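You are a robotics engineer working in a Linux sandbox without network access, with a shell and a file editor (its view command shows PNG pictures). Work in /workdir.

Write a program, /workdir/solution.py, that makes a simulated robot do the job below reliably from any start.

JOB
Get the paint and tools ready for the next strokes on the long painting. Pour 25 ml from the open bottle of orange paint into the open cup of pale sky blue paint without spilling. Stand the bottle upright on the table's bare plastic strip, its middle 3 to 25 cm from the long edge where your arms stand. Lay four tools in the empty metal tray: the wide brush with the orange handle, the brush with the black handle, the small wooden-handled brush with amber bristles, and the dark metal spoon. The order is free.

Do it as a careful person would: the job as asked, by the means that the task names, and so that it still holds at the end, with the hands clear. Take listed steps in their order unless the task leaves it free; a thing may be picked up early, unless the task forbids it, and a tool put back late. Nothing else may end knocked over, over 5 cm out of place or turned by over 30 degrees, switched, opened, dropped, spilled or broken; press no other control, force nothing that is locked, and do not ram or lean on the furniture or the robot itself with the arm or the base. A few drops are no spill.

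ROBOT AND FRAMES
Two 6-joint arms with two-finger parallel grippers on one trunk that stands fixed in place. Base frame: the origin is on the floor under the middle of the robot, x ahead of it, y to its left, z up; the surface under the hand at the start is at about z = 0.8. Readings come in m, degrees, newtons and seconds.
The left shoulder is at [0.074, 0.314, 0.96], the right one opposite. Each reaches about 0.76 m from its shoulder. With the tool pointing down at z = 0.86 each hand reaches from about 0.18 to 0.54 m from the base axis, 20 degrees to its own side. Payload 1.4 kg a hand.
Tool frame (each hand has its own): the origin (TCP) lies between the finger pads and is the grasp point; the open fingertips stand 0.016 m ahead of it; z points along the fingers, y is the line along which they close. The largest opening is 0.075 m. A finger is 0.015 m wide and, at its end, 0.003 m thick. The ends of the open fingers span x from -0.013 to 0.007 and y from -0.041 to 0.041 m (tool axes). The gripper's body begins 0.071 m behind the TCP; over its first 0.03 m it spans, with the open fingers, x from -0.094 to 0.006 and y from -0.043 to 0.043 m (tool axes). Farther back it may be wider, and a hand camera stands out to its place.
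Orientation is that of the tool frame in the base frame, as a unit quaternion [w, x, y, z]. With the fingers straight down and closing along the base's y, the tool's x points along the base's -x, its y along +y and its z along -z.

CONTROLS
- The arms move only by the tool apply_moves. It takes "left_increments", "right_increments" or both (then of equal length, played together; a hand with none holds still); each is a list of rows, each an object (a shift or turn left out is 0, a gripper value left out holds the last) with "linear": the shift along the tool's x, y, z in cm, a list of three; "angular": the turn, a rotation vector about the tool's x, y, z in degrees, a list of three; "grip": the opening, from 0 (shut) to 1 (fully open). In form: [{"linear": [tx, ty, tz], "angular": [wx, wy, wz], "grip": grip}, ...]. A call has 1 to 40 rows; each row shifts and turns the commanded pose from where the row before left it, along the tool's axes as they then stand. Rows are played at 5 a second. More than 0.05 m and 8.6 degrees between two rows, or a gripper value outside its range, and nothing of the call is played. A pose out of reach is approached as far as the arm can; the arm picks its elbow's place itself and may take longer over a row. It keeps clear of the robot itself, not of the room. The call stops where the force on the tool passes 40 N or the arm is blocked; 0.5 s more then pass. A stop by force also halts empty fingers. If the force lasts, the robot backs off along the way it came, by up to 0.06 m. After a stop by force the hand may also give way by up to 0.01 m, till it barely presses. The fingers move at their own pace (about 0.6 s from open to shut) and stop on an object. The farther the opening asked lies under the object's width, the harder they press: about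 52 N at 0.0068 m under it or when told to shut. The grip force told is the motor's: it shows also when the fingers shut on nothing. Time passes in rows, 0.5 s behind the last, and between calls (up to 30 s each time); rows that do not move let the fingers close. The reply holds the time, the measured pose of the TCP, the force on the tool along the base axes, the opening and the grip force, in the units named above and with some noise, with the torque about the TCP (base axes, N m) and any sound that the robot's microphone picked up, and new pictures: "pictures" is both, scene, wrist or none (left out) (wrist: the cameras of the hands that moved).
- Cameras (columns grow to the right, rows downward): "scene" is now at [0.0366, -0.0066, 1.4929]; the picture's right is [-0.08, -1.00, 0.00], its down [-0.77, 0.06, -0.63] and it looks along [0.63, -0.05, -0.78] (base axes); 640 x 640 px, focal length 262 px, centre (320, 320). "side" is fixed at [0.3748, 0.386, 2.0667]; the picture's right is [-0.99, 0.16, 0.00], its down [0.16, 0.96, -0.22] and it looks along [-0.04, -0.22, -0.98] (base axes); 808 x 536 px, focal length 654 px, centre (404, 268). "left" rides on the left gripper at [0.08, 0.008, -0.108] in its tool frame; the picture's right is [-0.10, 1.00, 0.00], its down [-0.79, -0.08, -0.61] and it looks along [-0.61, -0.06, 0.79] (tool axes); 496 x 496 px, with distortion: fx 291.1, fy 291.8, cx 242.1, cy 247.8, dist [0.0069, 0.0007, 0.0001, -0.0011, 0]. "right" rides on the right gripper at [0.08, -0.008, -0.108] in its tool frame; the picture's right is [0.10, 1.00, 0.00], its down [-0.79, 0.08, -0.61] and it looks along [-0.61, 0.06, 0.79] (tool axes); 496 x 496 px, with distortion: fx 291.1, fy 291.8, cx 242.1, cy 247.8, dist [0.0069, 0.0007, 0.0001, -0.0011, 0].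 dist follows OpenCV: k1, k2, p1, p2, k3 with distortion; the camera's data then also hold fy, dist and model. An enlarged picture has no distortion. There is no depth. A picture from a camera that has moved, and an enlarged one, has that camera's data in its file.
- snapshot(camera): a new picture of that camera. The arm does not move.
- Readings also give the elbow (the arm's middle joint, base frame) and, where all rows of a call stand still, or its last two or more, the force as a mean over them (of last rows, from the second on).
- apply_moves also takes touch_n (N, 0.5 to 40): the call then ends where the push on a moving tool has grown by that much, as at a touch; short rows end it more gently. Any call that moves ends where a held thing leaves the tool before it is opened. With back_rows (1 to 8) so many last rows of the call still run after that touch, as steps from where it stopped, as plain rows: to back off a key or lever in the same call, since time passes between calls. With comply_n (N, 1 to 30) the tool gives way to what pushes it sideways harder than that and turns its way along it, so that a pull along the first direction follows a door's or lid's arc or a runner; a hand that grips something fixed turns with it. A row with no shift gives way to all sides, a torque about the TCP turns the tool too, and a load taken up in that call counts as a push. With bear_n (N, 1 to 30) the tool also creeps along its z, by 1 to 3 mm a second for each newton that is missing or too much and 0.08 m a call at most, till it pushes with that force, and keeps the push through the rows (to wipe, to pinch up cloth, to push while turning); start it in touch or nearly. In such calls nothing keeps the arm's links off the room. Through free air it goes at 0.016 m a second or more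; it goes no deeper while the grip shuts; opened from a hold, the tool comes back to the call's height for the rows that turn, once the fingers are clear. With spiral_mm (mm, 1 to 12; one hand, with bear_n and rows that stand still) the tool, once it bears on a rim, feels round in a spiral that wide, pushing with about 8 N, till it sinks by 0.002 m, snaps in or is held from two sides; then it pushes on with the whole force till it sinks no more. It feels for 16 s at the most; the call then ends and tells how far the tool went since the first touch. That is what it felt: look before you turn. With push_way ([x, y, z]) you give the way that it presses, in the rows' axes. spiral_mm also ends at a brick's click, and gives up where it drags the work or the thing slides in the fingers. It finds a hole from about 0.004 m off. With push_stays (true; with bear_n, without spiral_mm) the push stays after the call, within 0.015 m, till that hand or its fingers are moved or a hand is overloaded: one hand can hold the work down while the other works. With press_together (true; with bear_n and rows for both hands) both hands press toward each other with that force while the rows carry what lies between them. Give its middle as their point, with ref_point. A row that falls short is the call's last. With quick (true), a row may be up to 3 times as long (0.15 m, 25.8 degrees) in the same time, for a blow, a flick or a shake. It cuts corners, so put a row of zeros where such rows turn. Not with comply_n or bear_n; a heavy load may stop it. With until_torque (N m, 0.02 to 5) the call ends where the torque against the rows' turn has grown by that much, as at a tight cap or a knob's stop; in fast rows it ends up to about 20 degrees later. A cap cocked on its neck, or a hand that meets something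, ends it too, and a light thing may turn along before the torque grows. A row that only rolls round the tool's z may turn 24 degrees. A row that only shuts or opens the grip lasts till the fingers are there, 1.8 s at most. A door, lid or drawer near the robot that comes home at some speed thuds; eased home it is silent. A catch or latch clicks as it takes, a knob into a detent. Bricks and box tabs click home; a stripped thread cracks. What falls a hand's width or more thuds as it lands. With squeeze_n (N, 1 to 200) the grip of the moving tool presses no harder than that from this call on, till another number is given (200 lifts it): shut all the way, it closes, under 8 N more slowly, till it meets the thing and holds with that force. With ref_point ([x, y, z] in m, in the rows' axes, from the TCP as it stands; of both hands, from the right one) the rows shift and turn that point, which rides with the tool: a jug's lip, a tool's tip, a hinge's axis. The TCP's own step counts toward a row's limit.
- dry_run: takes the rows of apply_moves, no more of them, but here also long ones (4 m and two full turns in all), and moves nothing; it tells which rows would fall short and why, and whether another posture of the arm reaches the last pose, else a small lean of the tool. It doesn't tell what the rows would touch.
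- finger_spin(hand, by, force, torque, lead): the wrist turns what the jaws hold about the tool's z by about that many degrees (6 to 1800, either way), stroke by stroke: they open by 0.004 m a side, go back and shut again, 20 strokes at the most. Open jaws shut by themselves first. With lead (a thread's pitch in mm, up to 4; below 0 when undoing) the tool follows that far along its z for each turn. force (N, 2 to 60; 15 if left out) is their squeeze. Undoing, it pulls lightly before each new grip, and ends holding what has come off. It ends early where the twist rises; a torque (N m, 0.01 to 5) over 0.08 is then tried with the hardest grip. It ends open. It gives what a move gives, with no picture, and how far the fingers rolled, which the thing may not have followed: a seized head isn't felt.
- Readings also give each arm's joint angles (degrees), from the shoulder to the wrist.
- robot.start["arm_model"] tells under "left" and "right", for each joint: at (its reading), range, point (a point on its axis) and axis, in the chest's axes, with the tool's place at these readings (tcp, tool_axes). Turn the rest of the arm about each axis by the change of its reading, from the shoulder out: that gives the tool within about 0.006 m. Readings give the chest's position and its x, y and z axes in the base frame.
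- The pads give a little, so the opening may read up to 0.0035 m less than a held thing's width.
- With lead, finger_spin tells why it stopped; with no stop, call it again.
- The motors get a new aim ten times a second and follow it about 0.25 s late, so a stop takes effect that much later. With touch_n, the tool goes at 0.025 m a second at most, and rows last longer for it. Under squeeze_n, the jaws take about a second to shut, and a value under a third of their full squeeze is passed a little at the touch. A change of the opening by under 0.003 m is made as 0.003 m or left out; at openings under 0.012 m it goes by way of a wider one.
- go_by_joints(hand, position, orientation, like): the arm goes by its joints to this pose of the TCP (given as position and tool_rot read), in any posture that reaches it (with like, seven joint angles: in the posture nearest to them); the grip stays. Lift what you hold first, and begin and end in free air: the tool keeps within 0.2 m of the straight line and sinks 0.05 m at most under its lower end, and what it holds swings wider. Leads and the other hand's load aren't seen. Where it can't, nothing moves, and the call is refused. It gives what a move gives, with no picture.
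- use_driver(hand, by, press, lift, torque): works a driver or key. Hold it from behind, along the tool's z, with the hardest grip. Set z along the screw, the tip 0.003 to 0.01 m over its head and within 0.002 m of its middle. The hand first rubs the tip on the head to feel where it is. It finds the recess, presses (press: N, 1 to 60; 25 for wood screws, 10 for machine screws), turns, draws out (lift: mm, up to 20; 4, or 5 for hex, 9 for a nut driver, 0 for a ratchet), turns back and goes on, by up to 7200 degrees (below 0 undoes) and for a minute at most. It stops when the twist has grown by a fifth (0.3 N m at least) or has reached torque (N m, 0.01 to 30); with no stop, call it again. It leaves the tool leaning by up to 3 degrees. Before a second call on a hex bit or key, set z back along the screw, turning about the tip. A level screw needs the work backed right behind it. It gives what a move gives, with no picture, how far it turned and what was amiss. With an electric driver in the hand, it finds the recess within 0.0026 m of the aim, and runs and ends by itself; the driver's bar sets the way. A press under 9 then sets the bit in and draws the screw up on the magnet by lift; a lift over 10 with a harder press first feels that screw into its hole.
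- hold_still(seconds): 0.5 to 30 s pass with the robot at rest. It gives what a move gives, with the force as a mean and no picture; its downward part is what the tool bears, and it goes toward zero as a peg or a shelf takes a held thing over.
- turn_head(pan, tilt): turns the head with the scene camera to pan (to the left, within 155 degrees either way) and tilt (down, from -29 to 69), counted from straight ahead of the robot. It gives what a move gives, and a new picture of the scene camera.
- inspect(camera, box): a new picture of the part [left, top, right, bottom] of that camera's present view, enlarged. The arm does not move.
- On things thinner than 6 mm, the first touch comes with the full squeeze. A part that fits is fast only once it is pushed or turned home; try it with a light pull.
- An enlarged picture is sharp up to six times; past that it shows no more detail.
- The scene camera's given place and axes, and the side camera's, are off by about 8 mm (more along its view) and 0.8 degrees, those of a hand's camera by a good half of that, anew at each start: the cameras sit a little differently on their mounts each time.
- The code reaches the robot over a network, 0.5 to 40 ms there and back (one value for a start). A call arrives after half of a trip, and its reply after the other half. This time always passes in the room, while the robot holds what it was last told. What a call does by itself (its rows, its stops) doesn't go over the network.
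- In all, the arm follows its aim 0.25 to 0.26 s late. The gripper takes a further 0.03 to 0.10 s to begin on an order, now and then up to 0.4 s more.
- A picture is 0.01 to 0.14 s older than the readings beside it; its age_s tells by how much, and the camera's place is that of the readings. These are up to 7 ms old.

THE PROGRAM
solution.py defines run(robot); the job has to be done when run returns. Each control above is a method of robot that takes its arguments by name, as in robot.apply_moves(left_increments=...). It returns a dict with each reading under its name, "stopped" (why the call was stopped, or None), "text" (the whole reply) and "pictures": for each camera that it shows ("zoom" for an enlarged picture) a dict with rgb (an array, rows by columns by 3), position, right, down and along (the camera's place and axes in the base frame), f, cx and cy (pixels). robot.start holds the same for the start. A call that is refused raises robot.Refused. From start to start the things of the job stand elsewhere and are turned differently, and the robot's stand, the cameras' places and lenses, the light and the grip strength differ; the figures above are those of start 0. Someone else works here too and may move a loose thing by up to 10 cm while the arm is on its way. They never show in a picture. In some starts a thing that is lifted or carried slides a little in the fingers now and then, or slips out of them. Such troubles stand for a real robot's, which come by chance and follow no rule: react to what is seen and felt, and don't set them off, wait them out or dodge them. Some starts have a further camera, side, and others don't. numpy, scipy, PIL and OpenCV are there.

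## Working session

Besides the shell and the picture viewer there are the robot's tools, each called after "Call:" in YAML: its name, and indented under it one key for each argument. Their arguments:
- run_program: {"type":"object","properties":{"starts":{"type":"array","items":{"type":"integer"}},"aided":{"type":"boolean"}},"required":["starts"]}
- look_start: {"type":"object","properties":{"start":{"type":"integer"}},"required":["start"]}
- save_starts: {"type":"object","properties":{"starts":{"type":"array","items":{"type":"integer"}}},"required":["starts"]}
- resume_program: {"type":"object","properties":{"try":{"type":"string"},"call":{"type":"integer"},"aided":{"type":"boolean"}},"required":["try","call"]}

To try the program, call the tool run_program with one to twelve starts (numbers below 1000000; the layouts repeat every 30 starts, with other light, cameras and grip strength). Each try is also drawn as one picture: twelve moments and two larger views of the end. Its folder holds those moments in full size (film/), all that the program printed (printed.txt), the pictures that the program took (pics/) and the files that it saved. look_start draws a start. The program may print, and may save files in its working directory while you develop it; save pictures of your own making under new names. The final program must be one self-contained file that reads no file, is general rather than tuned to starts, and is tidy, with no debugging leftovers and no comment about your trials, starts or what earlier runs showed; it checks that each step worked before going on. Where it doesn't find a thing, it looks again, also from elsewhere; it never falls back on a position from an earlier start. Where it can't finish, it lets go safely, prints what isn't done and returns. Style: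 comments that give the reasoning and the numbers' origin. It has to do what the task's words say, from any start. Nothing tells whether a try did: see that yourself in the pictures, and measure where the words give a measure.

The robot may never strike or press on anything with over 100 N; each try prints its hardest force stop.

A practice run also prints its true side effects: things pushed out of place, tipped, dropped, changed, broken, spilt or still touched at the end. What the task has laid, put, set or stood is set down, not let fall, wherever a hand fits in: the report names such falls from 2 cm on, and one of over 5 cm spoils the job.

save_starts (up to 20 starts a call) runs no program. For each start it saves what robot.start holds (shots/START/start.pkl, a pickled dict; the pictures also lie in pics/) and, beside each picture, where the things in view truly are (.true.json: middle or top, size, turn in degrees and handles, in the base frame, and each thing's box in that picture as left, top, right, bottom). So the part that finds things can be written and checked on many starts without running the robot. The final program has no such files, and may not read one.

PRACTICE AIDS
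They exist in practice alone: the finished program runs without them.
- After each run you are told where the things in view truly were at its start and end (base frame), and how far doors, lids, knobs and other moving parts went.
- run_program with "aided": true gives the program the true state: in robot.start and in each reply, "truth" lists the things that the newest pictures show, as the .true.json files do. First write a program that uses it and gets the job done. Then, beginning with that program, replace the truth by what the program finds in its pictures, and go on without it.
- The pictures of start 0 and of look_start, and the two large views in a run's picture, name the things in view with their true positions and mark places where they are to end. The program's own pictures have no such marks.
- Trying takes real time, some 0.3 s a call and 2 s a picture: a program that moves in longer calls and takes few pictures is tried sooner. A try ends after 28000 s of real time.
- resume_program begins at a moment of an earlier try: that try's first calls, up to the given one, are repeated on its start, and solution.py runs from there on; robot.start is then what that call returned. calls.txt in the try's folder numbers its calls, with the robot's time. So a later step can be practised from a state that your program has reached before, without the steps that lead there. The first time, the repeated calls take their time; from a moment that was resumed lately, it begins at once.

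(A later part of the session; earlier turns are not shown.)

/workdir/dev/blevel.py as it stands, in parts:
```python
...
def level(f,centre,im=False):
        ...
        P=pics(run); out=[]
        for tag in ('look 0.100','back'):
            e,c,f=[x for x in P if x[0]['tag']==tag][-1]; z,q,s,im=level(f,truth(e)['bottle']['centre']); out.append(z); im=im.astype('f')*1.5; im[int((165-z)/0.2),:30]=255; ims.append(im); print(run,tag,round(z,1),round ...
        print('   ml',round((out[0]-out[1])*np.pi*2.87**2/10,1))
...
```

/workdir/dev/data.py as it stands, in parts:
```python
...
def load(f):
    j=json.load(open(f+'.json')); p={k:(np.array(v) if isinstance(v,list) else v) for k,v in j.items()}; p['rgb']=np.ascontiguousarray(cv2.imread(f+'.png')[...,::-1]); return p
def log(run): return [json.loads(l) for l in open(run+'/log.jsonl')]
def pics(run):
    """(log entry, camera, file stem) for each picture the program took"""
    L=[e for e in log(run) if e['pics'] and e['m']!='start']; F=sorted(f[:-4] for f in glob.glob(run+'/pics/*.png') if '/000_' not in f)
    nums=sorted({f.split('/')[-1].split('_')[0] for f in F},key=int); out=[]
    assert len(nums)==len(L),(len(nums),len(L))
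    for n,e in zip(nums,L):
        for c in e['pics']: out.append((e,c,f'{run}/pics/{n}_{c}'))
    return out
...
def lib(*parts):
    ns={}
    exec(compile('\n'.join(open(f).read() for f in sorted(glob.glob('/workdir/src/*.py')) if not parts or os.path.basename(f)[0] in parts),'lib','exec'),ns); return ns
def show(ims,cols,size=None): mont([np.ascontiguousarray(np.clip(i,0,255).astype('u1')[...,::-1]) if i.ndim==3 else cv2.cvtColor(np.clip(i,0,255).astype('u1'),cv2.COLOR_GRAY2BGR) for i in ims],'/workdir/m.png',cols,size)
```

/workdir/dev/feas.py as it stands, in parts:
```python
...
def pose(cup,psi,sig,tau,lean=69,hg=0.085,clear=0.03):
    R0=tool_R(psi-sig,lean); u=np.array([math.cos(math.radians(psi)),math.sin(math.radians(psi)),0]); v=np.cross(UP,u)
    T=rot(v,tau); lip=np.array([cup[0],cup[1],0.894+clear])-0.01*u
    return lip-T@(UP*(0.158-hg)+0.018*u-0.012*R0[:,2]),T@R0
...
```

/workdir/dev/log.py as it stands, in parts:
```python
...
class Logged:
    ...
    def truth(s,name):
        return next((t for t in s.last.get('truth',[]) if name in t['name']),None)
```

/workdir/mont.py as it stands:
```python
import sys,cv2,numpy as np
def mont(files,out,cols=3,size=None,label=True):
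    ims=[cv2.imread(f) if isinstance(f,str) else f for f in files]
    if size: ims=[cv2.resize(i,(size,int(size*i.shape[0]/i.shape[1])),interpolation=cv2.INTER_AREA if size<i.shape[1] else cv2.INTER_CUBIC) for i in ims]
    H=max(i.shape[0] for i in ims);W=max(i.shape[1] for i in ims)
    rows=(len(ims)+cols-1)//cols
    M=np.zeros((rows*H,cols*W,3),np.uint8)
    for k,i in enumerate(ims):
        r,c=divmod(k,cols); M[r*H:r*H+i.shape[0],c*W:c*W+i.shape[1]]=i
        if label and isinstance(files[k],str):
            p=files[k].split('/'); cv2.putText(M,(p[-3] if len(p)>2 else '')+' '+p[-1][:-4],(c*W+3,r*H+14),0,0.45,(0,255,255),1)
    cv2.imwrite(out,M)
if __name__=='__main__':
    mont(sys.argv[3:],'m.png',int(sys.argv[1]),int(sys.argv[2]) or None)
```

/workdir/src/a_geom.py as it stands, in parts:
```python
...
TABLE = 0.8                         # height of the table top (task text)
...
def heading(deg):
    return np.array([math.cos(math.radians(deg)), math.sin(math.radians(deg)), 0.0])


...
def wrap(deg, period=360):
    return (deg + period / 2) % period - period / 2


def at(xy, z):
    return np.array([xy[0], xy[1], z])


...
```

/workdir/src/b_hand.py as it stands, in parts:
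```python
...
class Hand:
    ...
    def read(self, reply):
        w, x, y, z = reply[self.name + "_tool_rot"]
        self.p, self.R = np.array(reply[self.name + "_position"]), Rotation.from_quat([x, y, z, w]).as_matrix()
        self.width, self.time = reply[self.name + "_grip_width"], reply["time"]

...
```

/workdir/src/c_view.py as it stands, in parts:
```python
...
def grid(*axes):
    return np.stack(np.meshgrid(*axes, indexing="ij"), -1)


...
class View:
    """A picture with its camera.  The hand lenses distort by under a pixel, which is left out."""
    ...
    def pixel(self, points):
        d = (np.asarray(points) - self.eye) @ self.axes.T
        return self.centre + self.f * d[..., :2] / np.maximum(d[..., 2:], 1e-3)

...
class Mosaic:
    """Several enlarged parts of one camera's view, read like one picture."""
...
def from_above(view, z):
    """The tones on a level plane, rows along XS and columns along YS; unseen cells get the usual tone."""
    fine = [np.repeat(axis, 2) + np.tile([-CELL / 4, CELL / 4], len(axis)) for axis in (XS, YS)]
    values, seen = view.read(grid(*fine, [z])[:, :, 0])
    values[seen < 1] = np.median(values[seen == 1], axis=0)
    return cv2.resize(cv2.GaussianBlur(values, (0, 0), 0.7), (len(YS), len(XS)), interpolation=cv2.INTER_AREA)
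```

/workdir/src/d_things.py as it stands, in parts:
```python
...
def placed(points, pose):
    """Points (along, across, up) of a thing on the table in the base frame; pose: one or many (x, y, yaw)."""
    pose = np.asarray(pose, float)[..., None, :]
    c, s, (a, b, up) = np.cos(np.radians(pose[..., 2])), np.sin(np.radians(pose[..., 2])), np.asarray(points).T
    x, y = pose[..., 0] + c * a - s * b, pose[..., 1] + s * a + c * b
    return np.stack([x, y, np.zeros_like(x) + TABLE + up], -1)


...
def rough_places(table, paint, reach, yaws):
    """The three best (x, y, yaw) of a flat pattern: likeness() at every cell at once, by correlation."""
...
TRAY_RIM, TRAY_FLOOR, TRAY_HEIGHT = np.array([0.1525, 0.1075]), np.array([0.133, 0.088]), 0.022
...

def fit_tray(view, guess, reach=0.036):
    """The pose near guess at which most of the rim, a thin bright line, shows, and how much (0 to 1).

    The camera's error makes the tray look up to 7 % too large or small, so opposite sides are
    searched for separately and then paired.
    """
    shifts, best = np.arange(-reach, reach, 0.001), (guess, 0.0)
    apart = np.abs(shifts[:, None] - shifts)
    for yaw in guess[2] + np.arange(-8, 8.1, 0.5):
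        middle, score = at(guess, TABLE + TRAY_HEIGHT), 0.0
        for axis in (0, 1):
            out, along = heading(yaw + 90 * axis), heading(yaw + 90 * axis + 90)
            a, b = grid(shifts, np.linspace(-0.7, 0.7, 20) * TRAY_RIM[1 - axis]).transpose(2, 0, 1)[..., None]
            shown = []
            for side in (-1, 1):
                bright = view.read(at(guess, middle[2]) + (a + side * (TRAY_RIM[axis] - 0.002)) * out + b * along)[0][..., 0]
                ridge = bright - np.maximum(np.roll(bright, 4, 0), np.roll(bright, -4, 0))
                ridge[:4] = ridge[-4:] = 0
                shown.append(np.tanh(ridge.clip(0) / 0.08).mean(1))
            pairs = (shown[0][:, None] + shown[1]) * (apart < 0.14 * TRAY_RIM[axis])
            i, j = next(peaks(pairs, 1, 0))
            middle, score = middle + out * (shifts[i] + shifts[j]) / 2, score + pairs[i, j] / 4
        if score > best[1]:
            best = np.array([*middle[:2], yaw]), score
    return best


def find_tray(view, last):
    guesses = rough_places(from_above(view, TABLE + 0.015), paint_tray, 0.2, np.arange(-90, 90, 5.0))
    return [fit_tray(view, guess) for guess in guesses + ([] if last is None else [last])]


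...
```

```bash
cd /workdir && python3 - <<'E'
s=open('dev/blevel.py').read()
s=s.replace("for tag in ('look 0.100','back'):","for tag in ('b0','b1'):").replace("if x[0]['tag']==tag][-1]","if x[0]['tag']==tag and x[1]=='zoom'][-1]")
s=s.replace("level(f,truth(e)['bottle']['centre'])","level(f,truth([x for x in P if x[0]['tag']==tag and x[1]=='left'][-1][0])['bottle']['centre'])")
open('dev/blevel.py','w').write(s)
E
./py dev/blevel.py runs/021_start1 runs/021_start14; cat runs/021_start1/notes.txt; ls runs/021_start1; cat runs/021_start1/printed.txt
```

```text
runs/021_start1 b0 81.2 0.91 0.61
runs/021_start1 b1 74.0 0.92 0.62
   ml 18.6
runs/021_start14 b0 82.0 0.88 0.68
runs/021_start14 b1 73.8 1.0 0.63
   ml 21.2
  11.9 #8 locate tray.69 bo.91 wi.92 bl.89 sm.86 sp.83 cup.80 unseen () cap None
  11.9 #8 NEXT wide brush (1 -0.036 0 10 0) [0.422 0.17  0.058] TRUE [0.421, 0.165, 0.809] y0.0 t2
  22.2 #10   spot ([0.426 0.161 1.376] 0.918)
  23.6 #12   spot ([0.425 0.164 1.815] 0.894)
  36.5 #27   taken 0.024 [ 2.932 -6.853  0.   ] TRUE [0.416, 0.166, 0.852] y0.0 t6
  40.1 #30   tray [-0.018 -0.001  1.   ] 0.748
  44.4 #36 locate tray.90 bl.91 sm.87 sp.84 unseen () cap [0.398 0.552]
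  51.7 #39   tray [-0.017 -0.     0.   ] 0.748
  56.0 #45 locate tray.90 bl.91 sm.87 sp.83 unseen () cap [0.398 0.552]
  64.1 #49   tray [-0.017 -0.     0.   ] 0.734
  67.7 #54 locate tray.90 bl.91 sm.87 sp.83 unseen () cap [0.398 0.552]
  67.7 #54   !! carry the tray has moved
  85.8 #71   put TRUE [0.43, 0.164, 0.809] y-2.0 t2
  89.8 #75 locate tray.90 bo.91 wi.93 bl.91 sm.87 sp.86 cup.81 unseen () cap [0.398 0.552]
  89.8 #75 NEXT small brush (-1 -0.008 180 10 0) [   0.379   -0.31  -167.7  ] TRUE [0.377, -0.305, 0.804] y-168.0 t1
 100.3 #77   spot ([   0.371   -0.303 -170.085] 0.730)
 101.6 #79   spot ([   0.372   -0.303 -170.735] 0.716)
 115.2 #95   taken 0.018 [-7.508  6.576  0.   ] TRUE [0.372, -0.303, 0.857] y-167.0 t2
 119.2 #98   tray [-0.     0.014  0.5  ] 0.697
 123.4 #103 locate tray.90 wi.93 bl.91 sp.86 unseen () cap [0.398 0.552]
 133.1 #108   tray [-0.     0.013  0.   ] 0.692
 137.3 #113 locate tray.90 wi.93 bl.91 sp.86 unseen () cap [0.398 0.552]
 144.7 #115   tray [-0.     0.014  0.   ] 0.703
 150.4 #122 locate tray.90 wi.93 bl.91 sp.86 unseen () cap [0.398 0.552]
 150.4 #122   !! carry the tray has moved
 169.7 #141   put TRUE [0.377, -0.303, 0.804] y-165.0 t1
 172.9 #145 locate tray.90 bo.91 wi.93 bl.91 sm.87 sp.86 cup.80 unseen () cap [0.398 0.552]
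 172.9 #145 NEXT spoon (1 -0.012 180 30 0) [   0.359    0.294 -172.129] TRUE [0.355, 0.287, 0.803] y8.0 t4
 183.6 #148   spot ([   0.366    0.288 -170.384] 0.850)
 184.9 #150   spot ([   0.363    0.286 -170.54 ] 0.840)
 197.3 #165   taken 0.009 [ 3.785 -7.976  0.   ] TRUE [0.35, 0.285, 0.855] y7.0 t6
 203.2 #168   tray [-0.017 -0.001 -0.5  ] 0.606
 210.7 #175 locate tray.90 wi.93 bl.90 sm.87 unseen () cap [0.398 0.552]
 220.8 #178   tray [-0.017 -0.001 -0.5  ] 0.614
 228.3 #185 locate tray.90 wi.93 bl.91 sm.87 unseen () cap [0.398 0.552]
 238.1 #188   tray [-0.017 -0.001 -0.5  ] 0.606
 244.1 #193 locate tray.90 wi.93 bl.91 sm.87 unseen () cap [0.398 0.552]
 244.1 #193   !! carry the tray has moved
 261.3 #209   put TRUE [0.363, 0.287, 0.803] y6.0 t4
 264.5 #213 locate tray.90 bo.91 wi.93 bl.91 sm.87 sp.86 cup.80 unseen () cap [0.398 0.552]
 264.5 #213 NEXT bottle  [0.453 0.394] TRUE [0.45, 0.386, 0.879] y-46.0 t0
 276.5 #220   bottle [-2.217 -1.651  6.413] 0.941 TRUE [0.45, 0.386, 0.879] y-46.0 t0
 279.3 #223   bottle [-1.271 -3.177  1.388] 0.935 TRUE [0.45, 0.386, 0.879] y-46.0 t0
 286.7 #230   taken 0.057 69 [-3.487 -4.828  7.801]
 292.4 #234   cup [-0.003  0.419] 0.783 TRUE [0.52, 0.26, 0.847] y-90.0 t0
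 292.4 #234   bottle [4.727 7.43  8.7  ] 0.801 TRUE [0.51, 0.323, 0.97] y-108.0 t39
 292.4 #234   line_up 40 True [ -7.884 -10.809   0.296]
 301.6 #238   search 0.746
 301.6 #240   zero True [ 3.605  1.811 -0.835 -0.006] 63.800
 305.7 #245   cup [0.11  0.169] 0.789 TRUE [0.52, 0.26, 0.847] y-90.0 t0
 305.7 #245   bottle [-3.578  0.652 -2.595] 0.766 TRUE [0.505, 0.325, 0.949] y-114.0 t51
 305.7 #245   line_up 52 True [ -5.977 -14.61   -0.596]
 349.4 #353   pour 54.0:-2.7 55.5:-2.7 57.0:-2.7 58.5:-2.3 60.0:-2.3 61.5:-2.7 63.0:-2.5 64.5:-1.5 66.0:-1.9 66.6:-1.7 67.2:-1.9 67.8:-1.9 68.4:-1.5 69.0:-1.5 69.6:-1.9 70.2:-1.7 70.8:-1.5 71.4:-1.5 72.0:-1.5 72.6:-1.5 73.2:-1.7 73.8:-1.5 74.4:-1.5 75.0:-3.0 75.6:-3.0 76.2:-3.0 76.8:-3.0 77.4:-3.0 78.0:-3.0 78.6:-3.0 79.2:-2.7 79.8:-3.0 80.4:-2.7 81.0:-3.0 81.6:-2.7 82.2:-1.5 82.8:-0.8 83.4:1.1 84.0:3.1 84.3:5.0 84.3:8.5 83.9:11.2 83.4:12.4 83.0:14.3 82.9:15.9 82.9:17.5 82.8:18.6 82.7:19.8 82.6:20.6 82.6:21.0 82.8:21.8 82.9:23.0 82.9:24.2
 352.4 #358   pour 67.9:25.8 67.9:26.2 67.9:26.2
 360.4 #360   stand 0.252 ([0.35  0.445] -13.459) 0.986
 386.1 #380   stood TRUE [0.36, 0.441, 0.879] y-51.0 t0
 389.8 #384 locate tray.90 bo.88 wi.93 bl.91 sm.87 sp.86 unseen () cap [0.398 0.552]
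 389.8 #384 NEXT black brush (1 -0.012 0 20 0) [ 0.426  0.089 -0.057] TRUE [0.421, 0.086, 0.81] y0.0 t4
 401.9 #388   spot ([0.43  0.08  1.683] 0.920)
 405.4 #393   spot ([0.432 0.08  1.486] 0.905)
 418.8 #409   taken 0.021 [ 5.725 -8.697  0.   ] TRUE [0.414, 0.086, 0.863] y-1.0 t6
 422.2 #412   tray [-0.005 -0.     0.   ] 0.597
 422.2 #412   over [ 0.398 -0.09   1.   ] 0 0.021 TRUE [0.394, -0.09, 0.856] y-1.0 t5
 432.9 #425   put TRUE [0.395, -0.092, 0.814] y-1.0 t8
 440.0 #429 locate tray.90 bo.88 wi.93 bl.90 sm.87 sp.86 unseen () cap [0.398 0.552]
 440.0 #429 NEXT wide brush (1 -0.036 0 20 0) [ 0.434  0.169 -2.186] TRUE [0.43, 0.164, 0.809] y-2.0 t2
 451.2 #432   spot ([ 0.437  0.161 -0.778] 0.919)
 453.3 #435   spot ([ 0.435  0.16  -0.709] 0.888)
 464.8 #448   taken 0.024 [ 1.36 -8.28  0.  ] TRUE [0.424, 0.164, 0.852] y-4.0 t2
 468.5 #451   tray [-0.016 -0.     0.   ] 0.677
 473.8 #458 locate tray.91 bl.90 sm.87 sp.84 unseen () cap [0.398 0.552]
 482.7 #462   tray [-0.007 -0.     0.   ] 0.679
 482.7 #462   over [ 0.41 -0.04  1.  ] 0 0.024 TRUE [0.412, -0.041, 0.853] y-1.0 t2
 493.4 #475   put TRUE [0.414, -0.044, 0.813] y-1.0 t3
 500.1 #479 locate tray.91 bo.88 wi.87 bl.89 sm.87 sp.86 unseen () cap [0.398 0.552]
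 500.1 #479 NEXT small brush (-1 -0.008 180 10 0) [   0.379   -0.308 -164.753] TRUE [0.377, -0.303, 0.804] y-165.0 t1
 509.5 #481   spot ([   0.369   -0.302 -167.167] 0.732)
 510.8 #483   spot ([   0.371   -0.301 -167.795] 0.687)
 525.3 #500   taken 0.018 [-7.636  6.44   0.   ] TRUE [0.37, -0.3, 0.862] y-164.0 t4
 529.2 #503   tray [-0.001  0.001 -0.5  ] 0.724
 529.2 #503   over [  0.377  -0.128 181.   ] 0 0.018 TRUE [0.373, -0.121, 0.857] y-176.0 t4
 540.8 #517   put TRUE [0.373, -0.121, 0.808] y-176.0 t4
 545.2 #521 locate tray.91 bo.88 wi.86 bl.88 sm.72 sp.86 unseen () cap [0.398 0.552]
 545.2 #521 NEXT spoon (1 -0.012 180 20 0) [   0.366    0.295 -174.439] TRUE [0.363, 0.287, 0.803] y6.0 t4
 554.1 #523   spot ([   0.371    0.288 -172.666] 0.820)
 556.1 #526   spot ([   0.368    0.287 -172.782] 0.822)
 570.1 #543   taken 0.009 [ 2.077 -7.495  0.   ] TRUE [0.356, 0.287, 0.86] y4.0 t5
 576.2 #546   tray [0. 0. 0.] 0.755
 576.2 #546   over [  0.39  -0.   181.  ] 0 0.009 TRUE [0.384, -0.002, 0.85] y-2.0 t4
 587.5 #560   put TRUE [0.385, -0.001, 0.807] y-2.0 t4
 593.8 #564 locate tray.90 bo.88 wi.86 bl.88 sm.73 sp.81 unseen () cap [0.398 0.552]
 593.8 #564 NEXT None  None 
 593.8 #564 END 
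calls.txt
film
film.png
log.jsonl
notes.txt
pics
printed.txt
solution.py
the tray has moved
the tray has moved
the tray has moved
Poured 26.2 ml.
```

View /workdir/m.png

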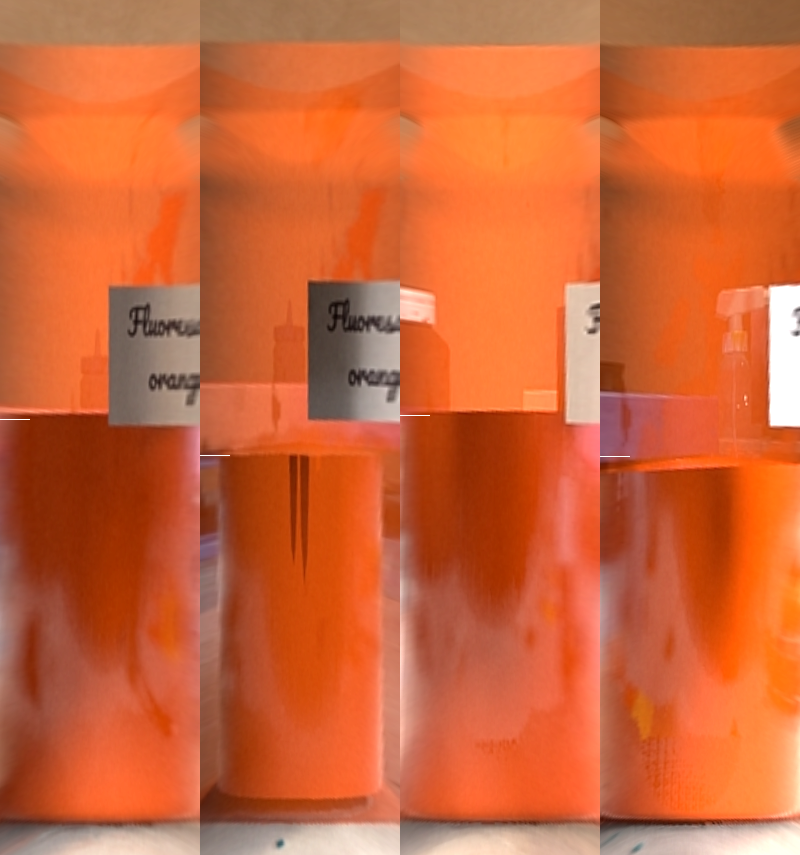

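```bash
cd /workdir && cat > /tmp/t1.py <<'E'
from data import *
globals().update(lib())
run='runs/021_start1'; P=pics(run); ims=[]
for e,c,f in P:
    if e['n'] in (30,98,168,412,503,546):
        v=View(load(f)); t=truth(e).get('tray'); print(e['n'],t and (t['centre'],t['yaw'],t.get('size')),v.rgb.shape)
        g=np.array([*t['centre'][:2],wrap(t['yaw'],180)]); r=fit_tray(v,g); print(r)
        im=v.rgb.copy()
        u=v.pixel(placed([(a*TRAY_RIM[0],b*TRAY_RIM[1],TRAY_HEIGHT) for a,b in((1,1),(1,-1),(-1,-1),(-1,1))],r[0])); 
        for p in u: cv2.circle(im,tuple(p.astype(int)),4,(255,0,0),-1)
        ims.append(im)
show(ims,3,(560,480))
E
./py /tmp/t1.py
```

```text
30 ([0.409, -0.057, 0.811], -179.0, [0.305, 0.215, 0.022]) (640, 640, 3)
(array([ 0.411, -0.058,  1.   ]), np.float32(0.7498971))
98 ([0.409, -0.057, 0.811], -179.0, [0.305, 0.215, 0.022]) (640, 640, 3)
(array([ 0.4106, -0.0435,  1.5   ]), np.float32(0.69061583))
168 ([0.409, -0.057, 0.811], -179.0, [0.305, 0.215, 0.022]) (640, 640, 3)
(array([ 0.393 , -0.0583,  1.    ]), np.float32(0.60493886))
412 ([0.409, -0.057, 0.811], -179.0, [0.305, 0.215, 0.022]) (640, 640, 3)
(array([ 0.407, -0.058,  0.5  ]), np.float32(0.6148418))
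503 ([0.409, -0.059, 0.811], -179.0, [0.305, 0.215, 0.022]) (640, 640, 3)
(array([ 0.4105, -0.0585,  0.5   ]), np.float32(0.72343475))
546 ([0.409, -0.059, 0.811], -179.0, [0.305, 0.215, 0.022]) (640, 640, 3)
(array([ 0.3935, -0.0598,  1.    ]), np.float32(0.7518716))Traceback (most recent call last):
  File "/tmp/t1.py", line 12, in <module>
    show(ims,3,(560,480))
    ~~~~^^^^^^^^^^^^^^^^^
  File "/workdir/dev/data.py", line 21, in show
    def show(ims,cols,size=None): mont([np.ascontiguousarray(np.clip(i,0,255).astype('u1')[...,::-1]) if i.ndim==3 else cv2.cvtColor(np.clip(i,0,255).astype('u1'),cv2.COLOR_GRAY2BGR) for i in ims],'/workdir/m.png',cols,size)
                                  ~~~~^^^^^^^^^^^^^^^^^^^^^^^^^^^^^^^^^^^^^^^^^^^^^^^^^^^^^^^^^^^^^^^^^^^^^^^^^^^^^^^^^^^^^^^^^^^^^^^^^^^^^^^^^^^^^^^^^^^^^^^^^^^^^^^^^^^^^^^^^^^^^^^^^^^^^^^^^^^^^^^^^^^^^^^^^^^^^^^^^^^^^^^^^^
  File "/workdir/mont.py", line 4, in mont
    if size: ims=[cv2.resize(i,(size,int(size*i.shape[0]/i.shape[1])),interpolation=cv2.INTER_AREA if size<i.shape[1] else cv2.INTER_CUBIC) for i in ims]
                                         ~~~~~~~~~~~~~~~^~~~~~~~~~~
TypeError: unsupported operand type(s) for /: 'tuple' and 'int'
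```

View /workdir/m.png

```text
The path /workdir/m.png does not exist. Please provide a valid path.
```

```bash
cd /workdir && sed -i 's/(560,480)/560/' /tmp/t1.py && ./py /tmp/t1.py >/dev/null
```

```text
(no output)
```

View /workdir/m.png

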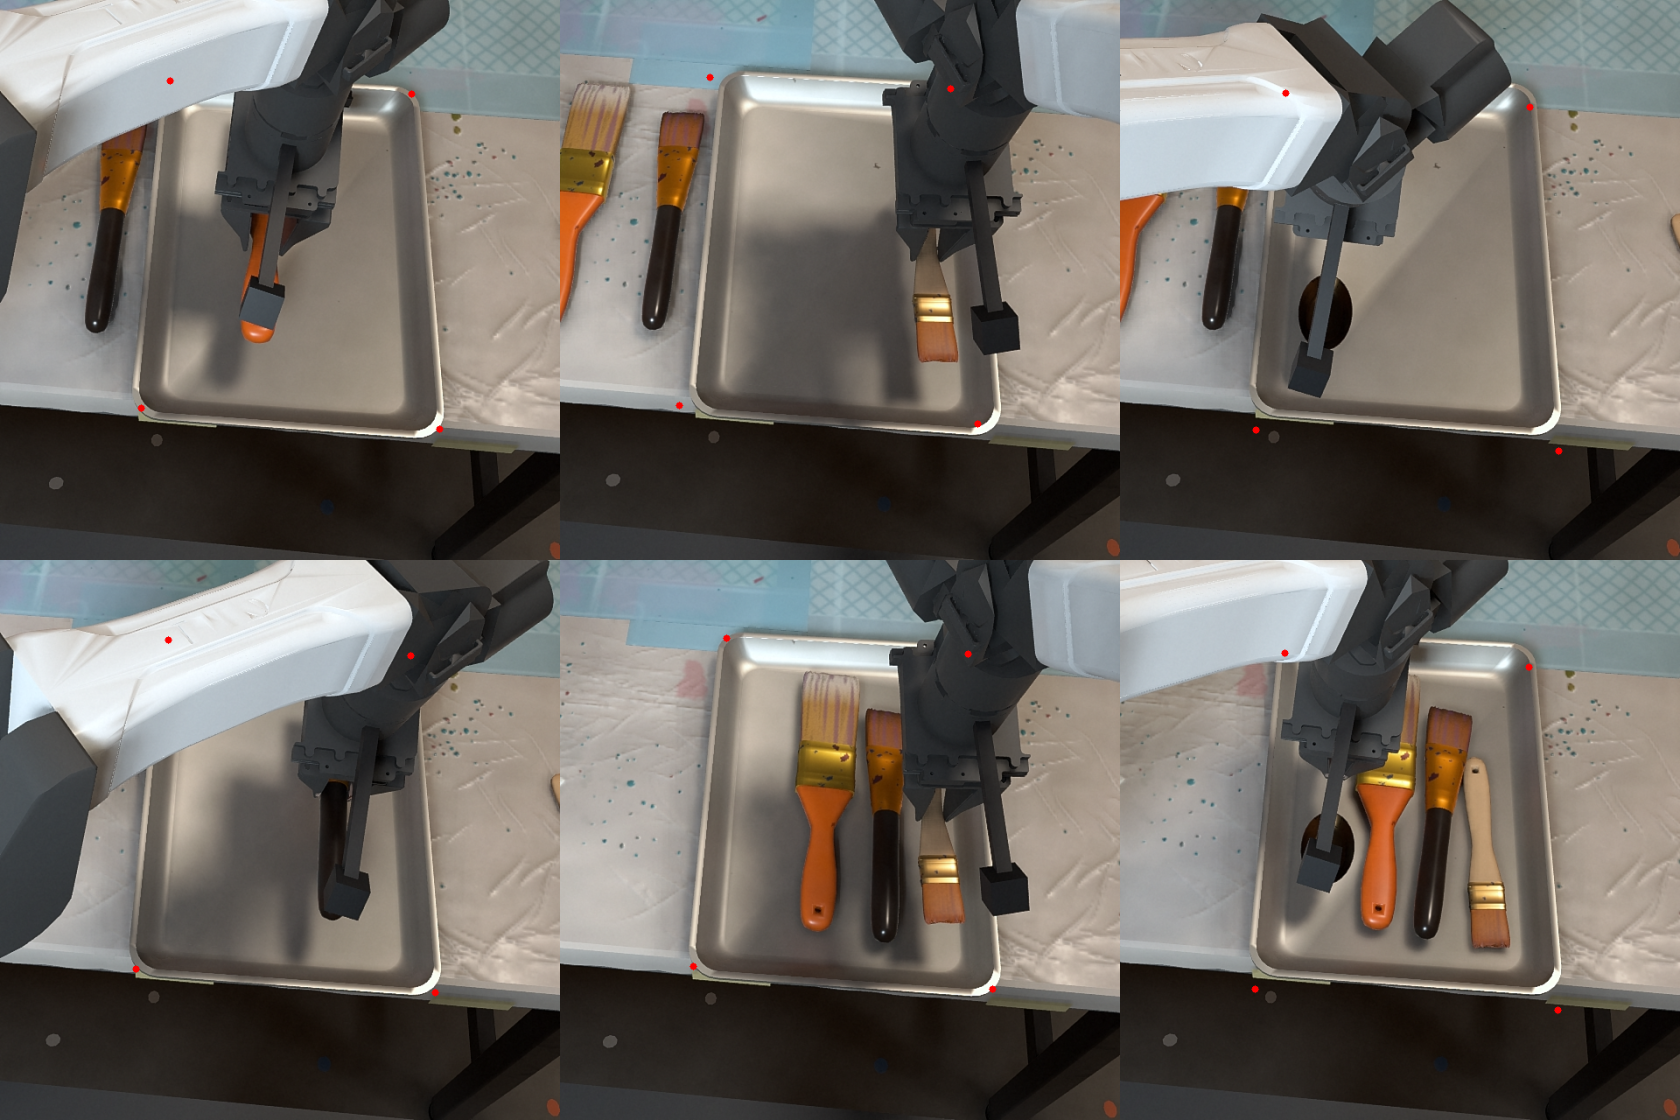

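```bash
cd /workdir && cat > /tmp/t2.py <<'E'
from data import *
globals().update(lib())
run='runs/021_start1'; P=pics(run); ims=[]
for e,c,f in P:
    if e['n'] in (6,7,8,73,74,75): ims.append(load(f)['rgb']); print(e['n'],e['tag'],e['time'],f)
show(ims,3,520)
E
./py /tmp/t2.py; head -12 runs/021_start1/calls.txt | cut -c1-200
```

```text
1 1.1 s turn_head
2 3.7 s apply_moves
3 6.4 s apply_moves
4 9.0 s apply_moves
5 11.9 s apply_moves
6 11.9 s inspect
7 12.0 s inspect
8 12.0 s inspect
9 22.2 s apply_moves
10 22.2 s snapshot
11 23.6 s apply_moves
12 23.6 s snapshotTraceback (most recent call last):
  File "/tmp/t2.py", line 5, in <module>
    if e['n'] in (6,7,8,73,74,75): ims.append(load(f)['rgb']); print(e['n'],e['tag'],e['time'],f)
                                                                                     ~^^^^^^^^
KeyError: 'time'
```

View /workdir/m.png

```text
The path /workdir/m.png does not exist. Please provide a valid path.
```

```bash
cd /workdir && sed -i "s/,e\['time'\]//" /tmp/t2.py && ./py /tmp/t2.py
```

```text
6 survey runs/021_start1/pics/008_zoom
7 survey runs/021_start1/pics/009_zoom
8 survey runs/021_start1/pics/010_zoom
73 survey runs/021_start1/pics/088_zoom
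74 survey runs/021_start1/pics/089_zoom
75 survey runs/021_start1/pics/090_zoom
```

View /workdir/m.png

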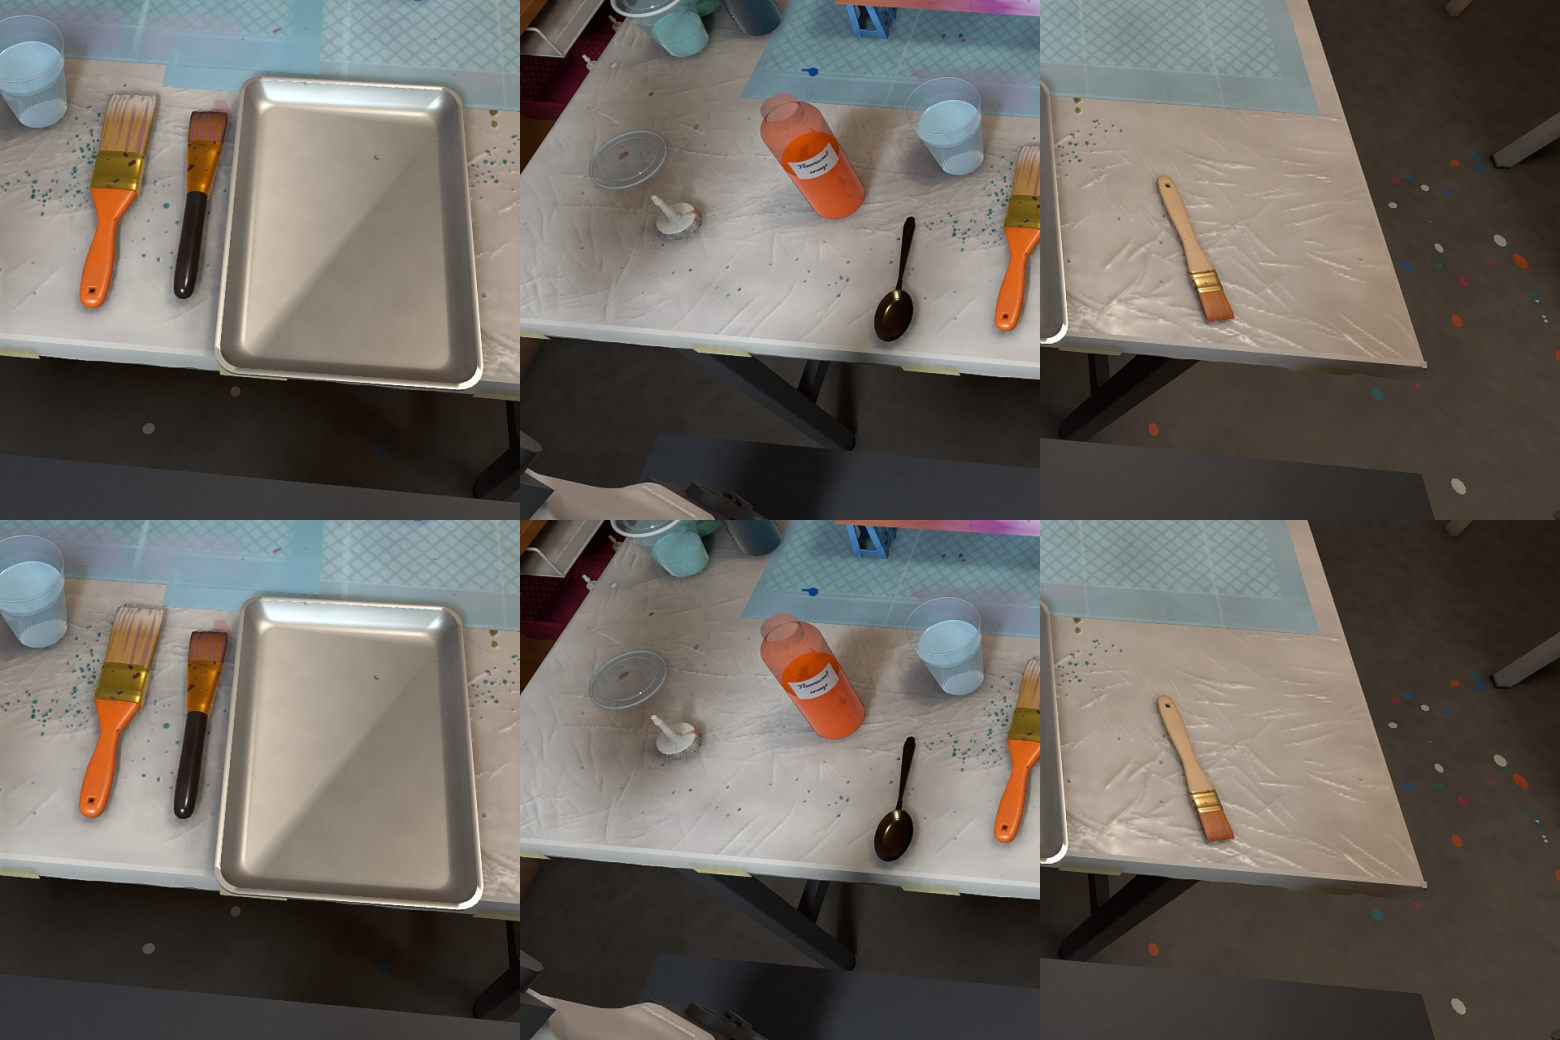

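```bash
cd /workdir && ls dev /tmp/*.py; ls runs | wc -l; ls runs | head -70 | tr '\n' ' '; nproc; cat py
```

```text
/tmp/a.py
/tmp/b1.py
/tmp/b2.py
/tmp/c1.py
/tmp/g2.py
/tmp/g3.py
/tmp/g4.py
/tmp/g5.py
/tmp/k1.py
/tmp/l1.py
/tmp/o.py
/tmp/o2.py
/tmp/o3.py
/tmp/p1.py
/tmp/p2.py
/tmp/p3.py
/tmp/p4.py
/tmp/t1.py
/tmp/t2.py
/tmp/t3.py
/tmp/v1.py
/tmp/v2.py
/tmp/v3.py
/tmp/v4.py

dev:
arm0.py
blevel.py
data.py
e_full.py
e_pour.py
e_survey.py
e_tools.py
e_watch.py
exp0.py
exp1.py
exp2.py
exp3.py
exp4.py
exp5.py
feas.py
fing.py
kin0.py
log.py
tp.pkl
43
003_start1 004_start1 005_start1 006_start1 007_start1 008_start1 009_start1 010_start1 010_start14 010_start15 010_start16 010_start2 010_start5 010_start7 010_start9 011_start1 012_start16 013_start16 014_start0 014_start3 015_start10 015_start12 015_start17 015_start20 015_start23 015_start26 015_start28 015_start29 015_start4 015_start6 016_start0 017_start0 018_start0 018_start12 019_start10 019_start12 019_start17 019_start3 020_start10 020_start17 020_start3 021_start1 021_start14 2
#!/bin/bash
rm -f /workdir/m.png; cd /workdir; PYTHONPATH=/workdir/dev:$PYTHONPATH exec python3 "$@"
```

```bash
cd /workdir && cat > /tmp/t4.py <<'E'
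from data import *
import time
globals().update(lib())
for run in sorted(glob.glob('runs/0[12]*')):
    try: P=pics(run)
    except Exception as ex: continue
    Z=[(e,f) for e,c,f in P if c=='zoom' and e['m']=='inspect' and e['k']['camera']=='scene']
    if len(Z)<3: continue
    tr=truth(log(run)[0]).get('tray')
    if not tr: continue
    v=Mosaic([View(load(f)) for e,f in Z[:3]])
    G=rough_places(from_above(v, TABLE + 0.015), paint_tray, 0.2, np.arange(-90, 90, 5.0))
    T=np.array([*tr['centre'][:2],tr['yaw']])
    d=lambda p:np.round([1000*(p[0]-T[0]),1000*(p[1]-T[1]),wrap(p[2]-T[2],180)]).astype(int)
    F=[fit_tray(v,g) for g in G]; b=max(F,key=lambda f:f[1]); b2=fit_tray(v,b[0])
    print(run[5:],Z[0][0]['tag'],*[d(g) for g in G],'|',d(b[0]),'%.2f'%b[1],d(b2[0]),'%.2f'%b2[1])
E
./py /tmp/t4.py
```

```text
014_start0 survey [-15  14   0] [ -23 -226  -90] [-59 -34 -90] | [-18  10   0] 0.95 [-19  11   0] 0.96
014_start3 survey [23 11 -1] [59  7 -1] [  -5 -229   89] | [-4 11  0] 0.92 [-3 11  0] 0.94
015_start10 survey [ -1 -14   0] [ 35 -14   0] [ 71 -14   0] | [  4 -15   0] 0.91 [  4 -15   0] 0.90
015_start12 survey [7 4 0] [  -5 -236  -90] [ 299 -516    0] | [-3  4  0] 0.95 [-3  4  0] 0.95
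015_start17 survey [29 -3  1] [-15   1   1] [ 265 -487  -84] | [ 1 -1  0] 0.93 [ 1 -1  0] 0.93
015_start20 survey [14 -2 -2] [ 270 -522   88] [  -6 -522   88] | [12 -5  0] 0.97 [11 -4  0] 0.97
015_start23 survey [-1 -2  0] [35 -2  0] [  -5 -242  -90] | [-4 -3  0] 0.98 [-4 -3 -1] 0.98
015_start26 survey [-13   4   0] [ -53 -240  -90] [23  4  0] | [-13   3   0] 0.98 [-13   3   0] 0.98
015_start28 survey [-11  28   0] [25 24  0] [   1 -168    0] | [-11  25   0] 0.96 [-11  25   0] 0.96
015_start29 survey [ -5 -20   0] [ -25 -260  -90] [ 31 -20   0] | [-10 -21   0] 0.95 [-10 -21   0] 0.97
015_start4 survey [-5  0  0] [31 -4  0] [   3 -244  -90] | [-4 -3  1] 0.93 [-5 -3  0] 0.93
015_start6 survey [ 1 -8  0] [ 37 -12   0] [   5 -248  -90] | [  0 -11   0] 0.96 [  0 -11   0] 0.96
016_start0 survey [-15  14   0] [ -23 -226  -90] [21 10  0] | [-18  10   0] 0.95 [-19  11   0] 0.96
017_start0 survey [-15  14   0] [ -23 -226  -90] [21 10  0] | [-18  10   0] 0.95 [-19  11   0] 0.96
018_start0 survey [-15  14   0] [ -23 -226  -90] [21 10  0] | [-18  10   0] 0.95 [-19  11   0] 0.96
018_start12 survey [7 4 0] [ 303 -516    0] [  -5 -236  -90] | [-3  4  0] 0.95 [-3  4  0] 0.96
019_start10 survey [ -1 -14   0] [ 35 -14   0] [ 71 -14   0] | [  4 -15   0] 0.91 [  4 -15   0] 0.91
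019_start12 survey [7 4 0] [ 303 -516    0] [  -5 -236  -90] | [-3  4  0] 0.95 [-3  4  0] 0.96
019_start17 survey [29 -3  1] [-15   1   1] [ 265 -487  -84] | [ 1 -1  0] 0.94 [ 1 -1  0] 0.93
019_start3 survey [23 11 -1] [59  7 -1] [  -5 -229   89] | [-4 10  0] 0.92 [-4 11  0] 0.95
020_start10 survey [ -1 -14   0] [ 35 -14   0] [ 71 -14   0] | [  4 -15   0] 0.91 [  4 -15   0] 0.90
020_start17 survey [29 -3  1] [-15   1   1] [ 265 -487  -84] | [ 1 -1  0] 0.94 [ 1 -1  0] 0.93
020_start3 survey [23 11 -1] [59  7 -1] [  -5 -229   89] | [-4 10  0] 0.92 [-4 11  0] 0.95
021_start1 survey [29  1 -1] [ 289 -563   -1] [ 245 -563   -1] | [ 3  1 -1] 0.69 [ 2 -1  0] 0.90
021_start14 survey [ 6 -2  0] [42 -2  0] [  14 -198    0] | [ 6 -3  0] 0.97 [ 6 -3  0] 0.97
```

```bash
cd /workdir && python3 - <<'E'
s=open('src/d_things.py').read()
s=s.replace('''def fit_tray(view, guess, reach=0.036):''','''def fit_tray(view, guess, reach):''')
s=s.replace('''    return [fit_tray(view, guess) for guess in guesses + ([] if last is None else [last])]
''','''    return [fit_tray(view, fit_tray(view, guess, 0.05)[0], 0.024) for guess in guesses + ([] if last is None else [last])]


def tray_stays(before, now, pose):
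    """Whether a long and a short side of the rim look as they did; the arm may hide the other two."""
    shown = []
    for axis, side in itertools.product((0, 1), (-1, 1)):
        a, b = grid(np.arange(-0.016, 0.005, 0.001), np.linspace(-0.8, 0.8, 30) * TRAY_RIM[1 - axis]).transpose(2, 0, 1)[..., None]
        points = at(pose, TABLE + TRAY_HEIGHT) + side * (TRAY_RIM[axis] + a) * heading(pose[2] + 90 * axis) + b * heading(pose[2] + 90 * axis + 90)
        old, new = (np.diff(view.read(points)[0][..., 0], axis=0) for view in (before, now))
        shown.append(np.mean(2 * (old * new).sum(0) / ((old**2 + new**2).sum(0) + 1e-3) > 0.6))
    return np.reshape(shown, (2, 2)).max(1).min() > 0.35
''')
open('src/d_things.py','w').write(s)
E
cat > /tmp/t5.py <<'E'
from data import *
src=''.join(open(f).read() for f in sorted(glob.glob('/workdir/src/*.py'))).replace("return np.reshape(shown, (2, 2)).max(1).min() > 0.35","return np.round(shown,2)")
exec(src)
class Sh:
    def __init__(s,v,d): s.v,s.d=v,np.array(d)
    def read(s,p): return s.v.read(p+s.d)
for run in ('runs/021_start1','runs/021_start14'):
    P=pics(run); Z=[]; tray=None
    for e,c,f in P:
        if e['tag']=='survey' and c=='zoom':
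            Z.append(View(load(f)))
            if len(Z)==3: before=Mosaic(Z); Z=[]; tray=max(find_tray(before,None),key=lambda f:f[1]); n=0; print('survey',tray)
        if e['tag'].startswith('carry') and c=='zoom' and n==0:
            n=1; v=View(load(f)); print(e['n'],tray_stays(before,v,tray[0]),*[tray_stays(before,Sh(v,d),tray[0]) for d in ((0.004,0,0),(-0.028,0,0),(0,0.02,0),(0.02,0,0))])
E
./py /tmp/t5.py
```

```text
survey (array([ 0.4105, -0.0575,  1.    ]), np.float32(0.90546095))
30 [1.   0.17 1.   0.9 ] [0.   0.   1.   0.87] [0.   0.   0.93 0.9 ] [0.93 0.13 0.   0.  ] [0.   0.   0.97 0.73]
survey (array([ 0.4105, -0.0575,  1.    ]), np.float32(0.903731))
98 [1.  0.5 0.1 1. ] [0.  0.  0.1 1. ] [0.   0.   0.17 0.93] [0.93 0.63 0.   0.  ] [0.   0.   0.03 1.  ]
survey (array([ 0.4105, -0.0575,  1.    ]), np.float32(0.90191555))
168 [0.83 0.   1.   0.33] [0.   0.   1.   0.23] [0.   0.   0.93 0.43] [0.8 0.  0.  0. ] [0.   0.   0.97 0.17]
survey (array([ 0.4105, -0.0575,  1.    ]), np.float32(0.9034101))
survey (array([ 0.4105, -0.0572,  1.    ]), np.float32(0.8984795))
412 [1.   0.   0.53 0.57] [0.   0.   0.57 0.57] [0.   0.   0.6  0.63] [0.93 0.   0.   0.  ] [0.   0.   0.53 0.5 ]
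survey (array([ 0.4111, -0.0595,  1.    ]), np.float32(0.9035765))
451 [1.   0.07 1.   0.73] [0.   0.   0.97 0.7 ] [0.   0.03 0.93 0.73] [0.93 0.   0.03 0.  ] [0.   0.   0.93 0.6 ]
survey (array([ 0.5964, -0.6105, -4.5   ]), np.float32(0.07923149))
503 [0. 0. 0. 0.] [0. 0. 0. 0.] [0. 0. 0. 0.] [0. 0. 0. 0.] [0. 0. 0. 0.]
survey (array([ 0.5434, -0.6007, -0.5   ]), np.float32(0.08601274))
546 [0. 0. 0. 0.] [0. 0. 0. 0.] [0. 0. 0. 0.] [0. 0. 0. 0.] [0. 0. 0. 0.]
survey (array([ 0.5978, -0.6091, -1.    ]), np.float32(0.06834261))
survey (array([ 0.434, -0.153,  0.   ]), np.float32(0.96834993))
31 [0.73 0.37 0.6  1.  ] [0.  0.  0.6 1. ] [0.   0.   0.63 0.93] [0.6  0.37 0.03 0.  ] [0.   0.   0.53 0.93]
survey (array([ 0.4345, -0.1531,  0.    ]), np.float32(0.9694828))
74 [1.   0.6  0.33 1.  ] [0.   0.   0.33 1.  ] [0.   0.   0.4  0.93] [0.9  0.63 0.03 0.  ] [0.   0.   0.27 0.97]
survey (array([ 0.4355, -0.1545, -0.5   ]), np.float32(0.9691735))
121 [0.87 0.87 0.5  1.  ] [0.   0.   0.47 1.  ] [0.   0.   0.57 0.93] [0.77 0.87 0.   0.  ] [0.   0.   0.43 0.97]
survey (array([ 0.436, -0.156, -0.5  ]), np.float32(0.9654348))
164 [1.   0.13 1.   0.37] [0.   0.   1.   0.33] [0.   0.03 0.93 0.43] [0.9  0.03 0.   0.  ] [0.   0.   0.97 0.27]
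survey (array([ 0.436, -0.155,  0.   ]), np.float32(0.96907306))
survey (array([ 0.436, -0.155,  0.   ]), np.float32(0.9690549))
```

```bash
cd /workdir && cat > /tmp/t6.py <<'E'
from data import *
globals().update(lib())
ims=[]
for run in ('runs/021_start1',):
    P=pics(run); Z=[]
    for e,c,f in P:
        if e['tag']=='survey' and c=='zoom':
            Z.append(View(load(f)))
            if len(Z)==3:
                v=Mosaic(Z); Z=[]; T=from_above(v, TABLE + 0.015); print(e['n'],rough_places(T, paint_tray, 0.2, np.arange(-90, 90, 5.0)))
                if e['n']>420: ims.append(cv2.resize((T[::-1,::-1,0]-2.6)*180,None,fx=2,fy=2))
show(ims,2,640)
E
./py /tmp/t6.py
```

```text
8 [array([ 0.438, -0.056,  0.   ]), array([ 0.698, -0.62 ,  0.   ]), array([ 0.654, -0.62 ,  0.   ])]
75 [array([ 0.438, -0.056,  0.   ]), array([ 0.698, -0.62 ,  0.   ]), array([ 0.658, -0.62 ,  0.   ])]
145 [array([ 0.438, -0.056,  0.   ]), array([ 0.698, -0.62 ,  0.   ]), array([ 0.658, -0.62 ,  0.   ])]
213 [array([ 0.438, -0.056,  0.   ]), array([ 0.698, -0.62 ,  0.   ]), array([ 0.654, -0.62 ,  0.   ])]
384 [array([ 0.438, -0.056,  0.   ]), array([ 0.698, -0.62 ,  0.   ]), array([ 0.658, -0.62 ,  0.   ])]
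429 [array([ 0.698, -0.62 ,  0.   ]), array([ 0.658, -0.62 ,  0.   ]), array([ 0.438, -0.056,  0.   ])]
479 [array([ 0.698, -0.62 ,  0.   ]), array([ 0.658, -0.62 ,  0.   ]), array([ 0.594, -0.62 ,  0.   ])]
521 [array([ 0.698, -0.62 ,  0.   ]), array([ 0.658, -0.62 ,  0.   ]), array([ 0.594, -0.62 ,  0.   ])]
564 [array([ 0.698, -0.62 ,  0.   ]), array([ 0.658, -0.62 ,  0.   ]), array([ 0.594, -0.62 ,  0.   ])]
```

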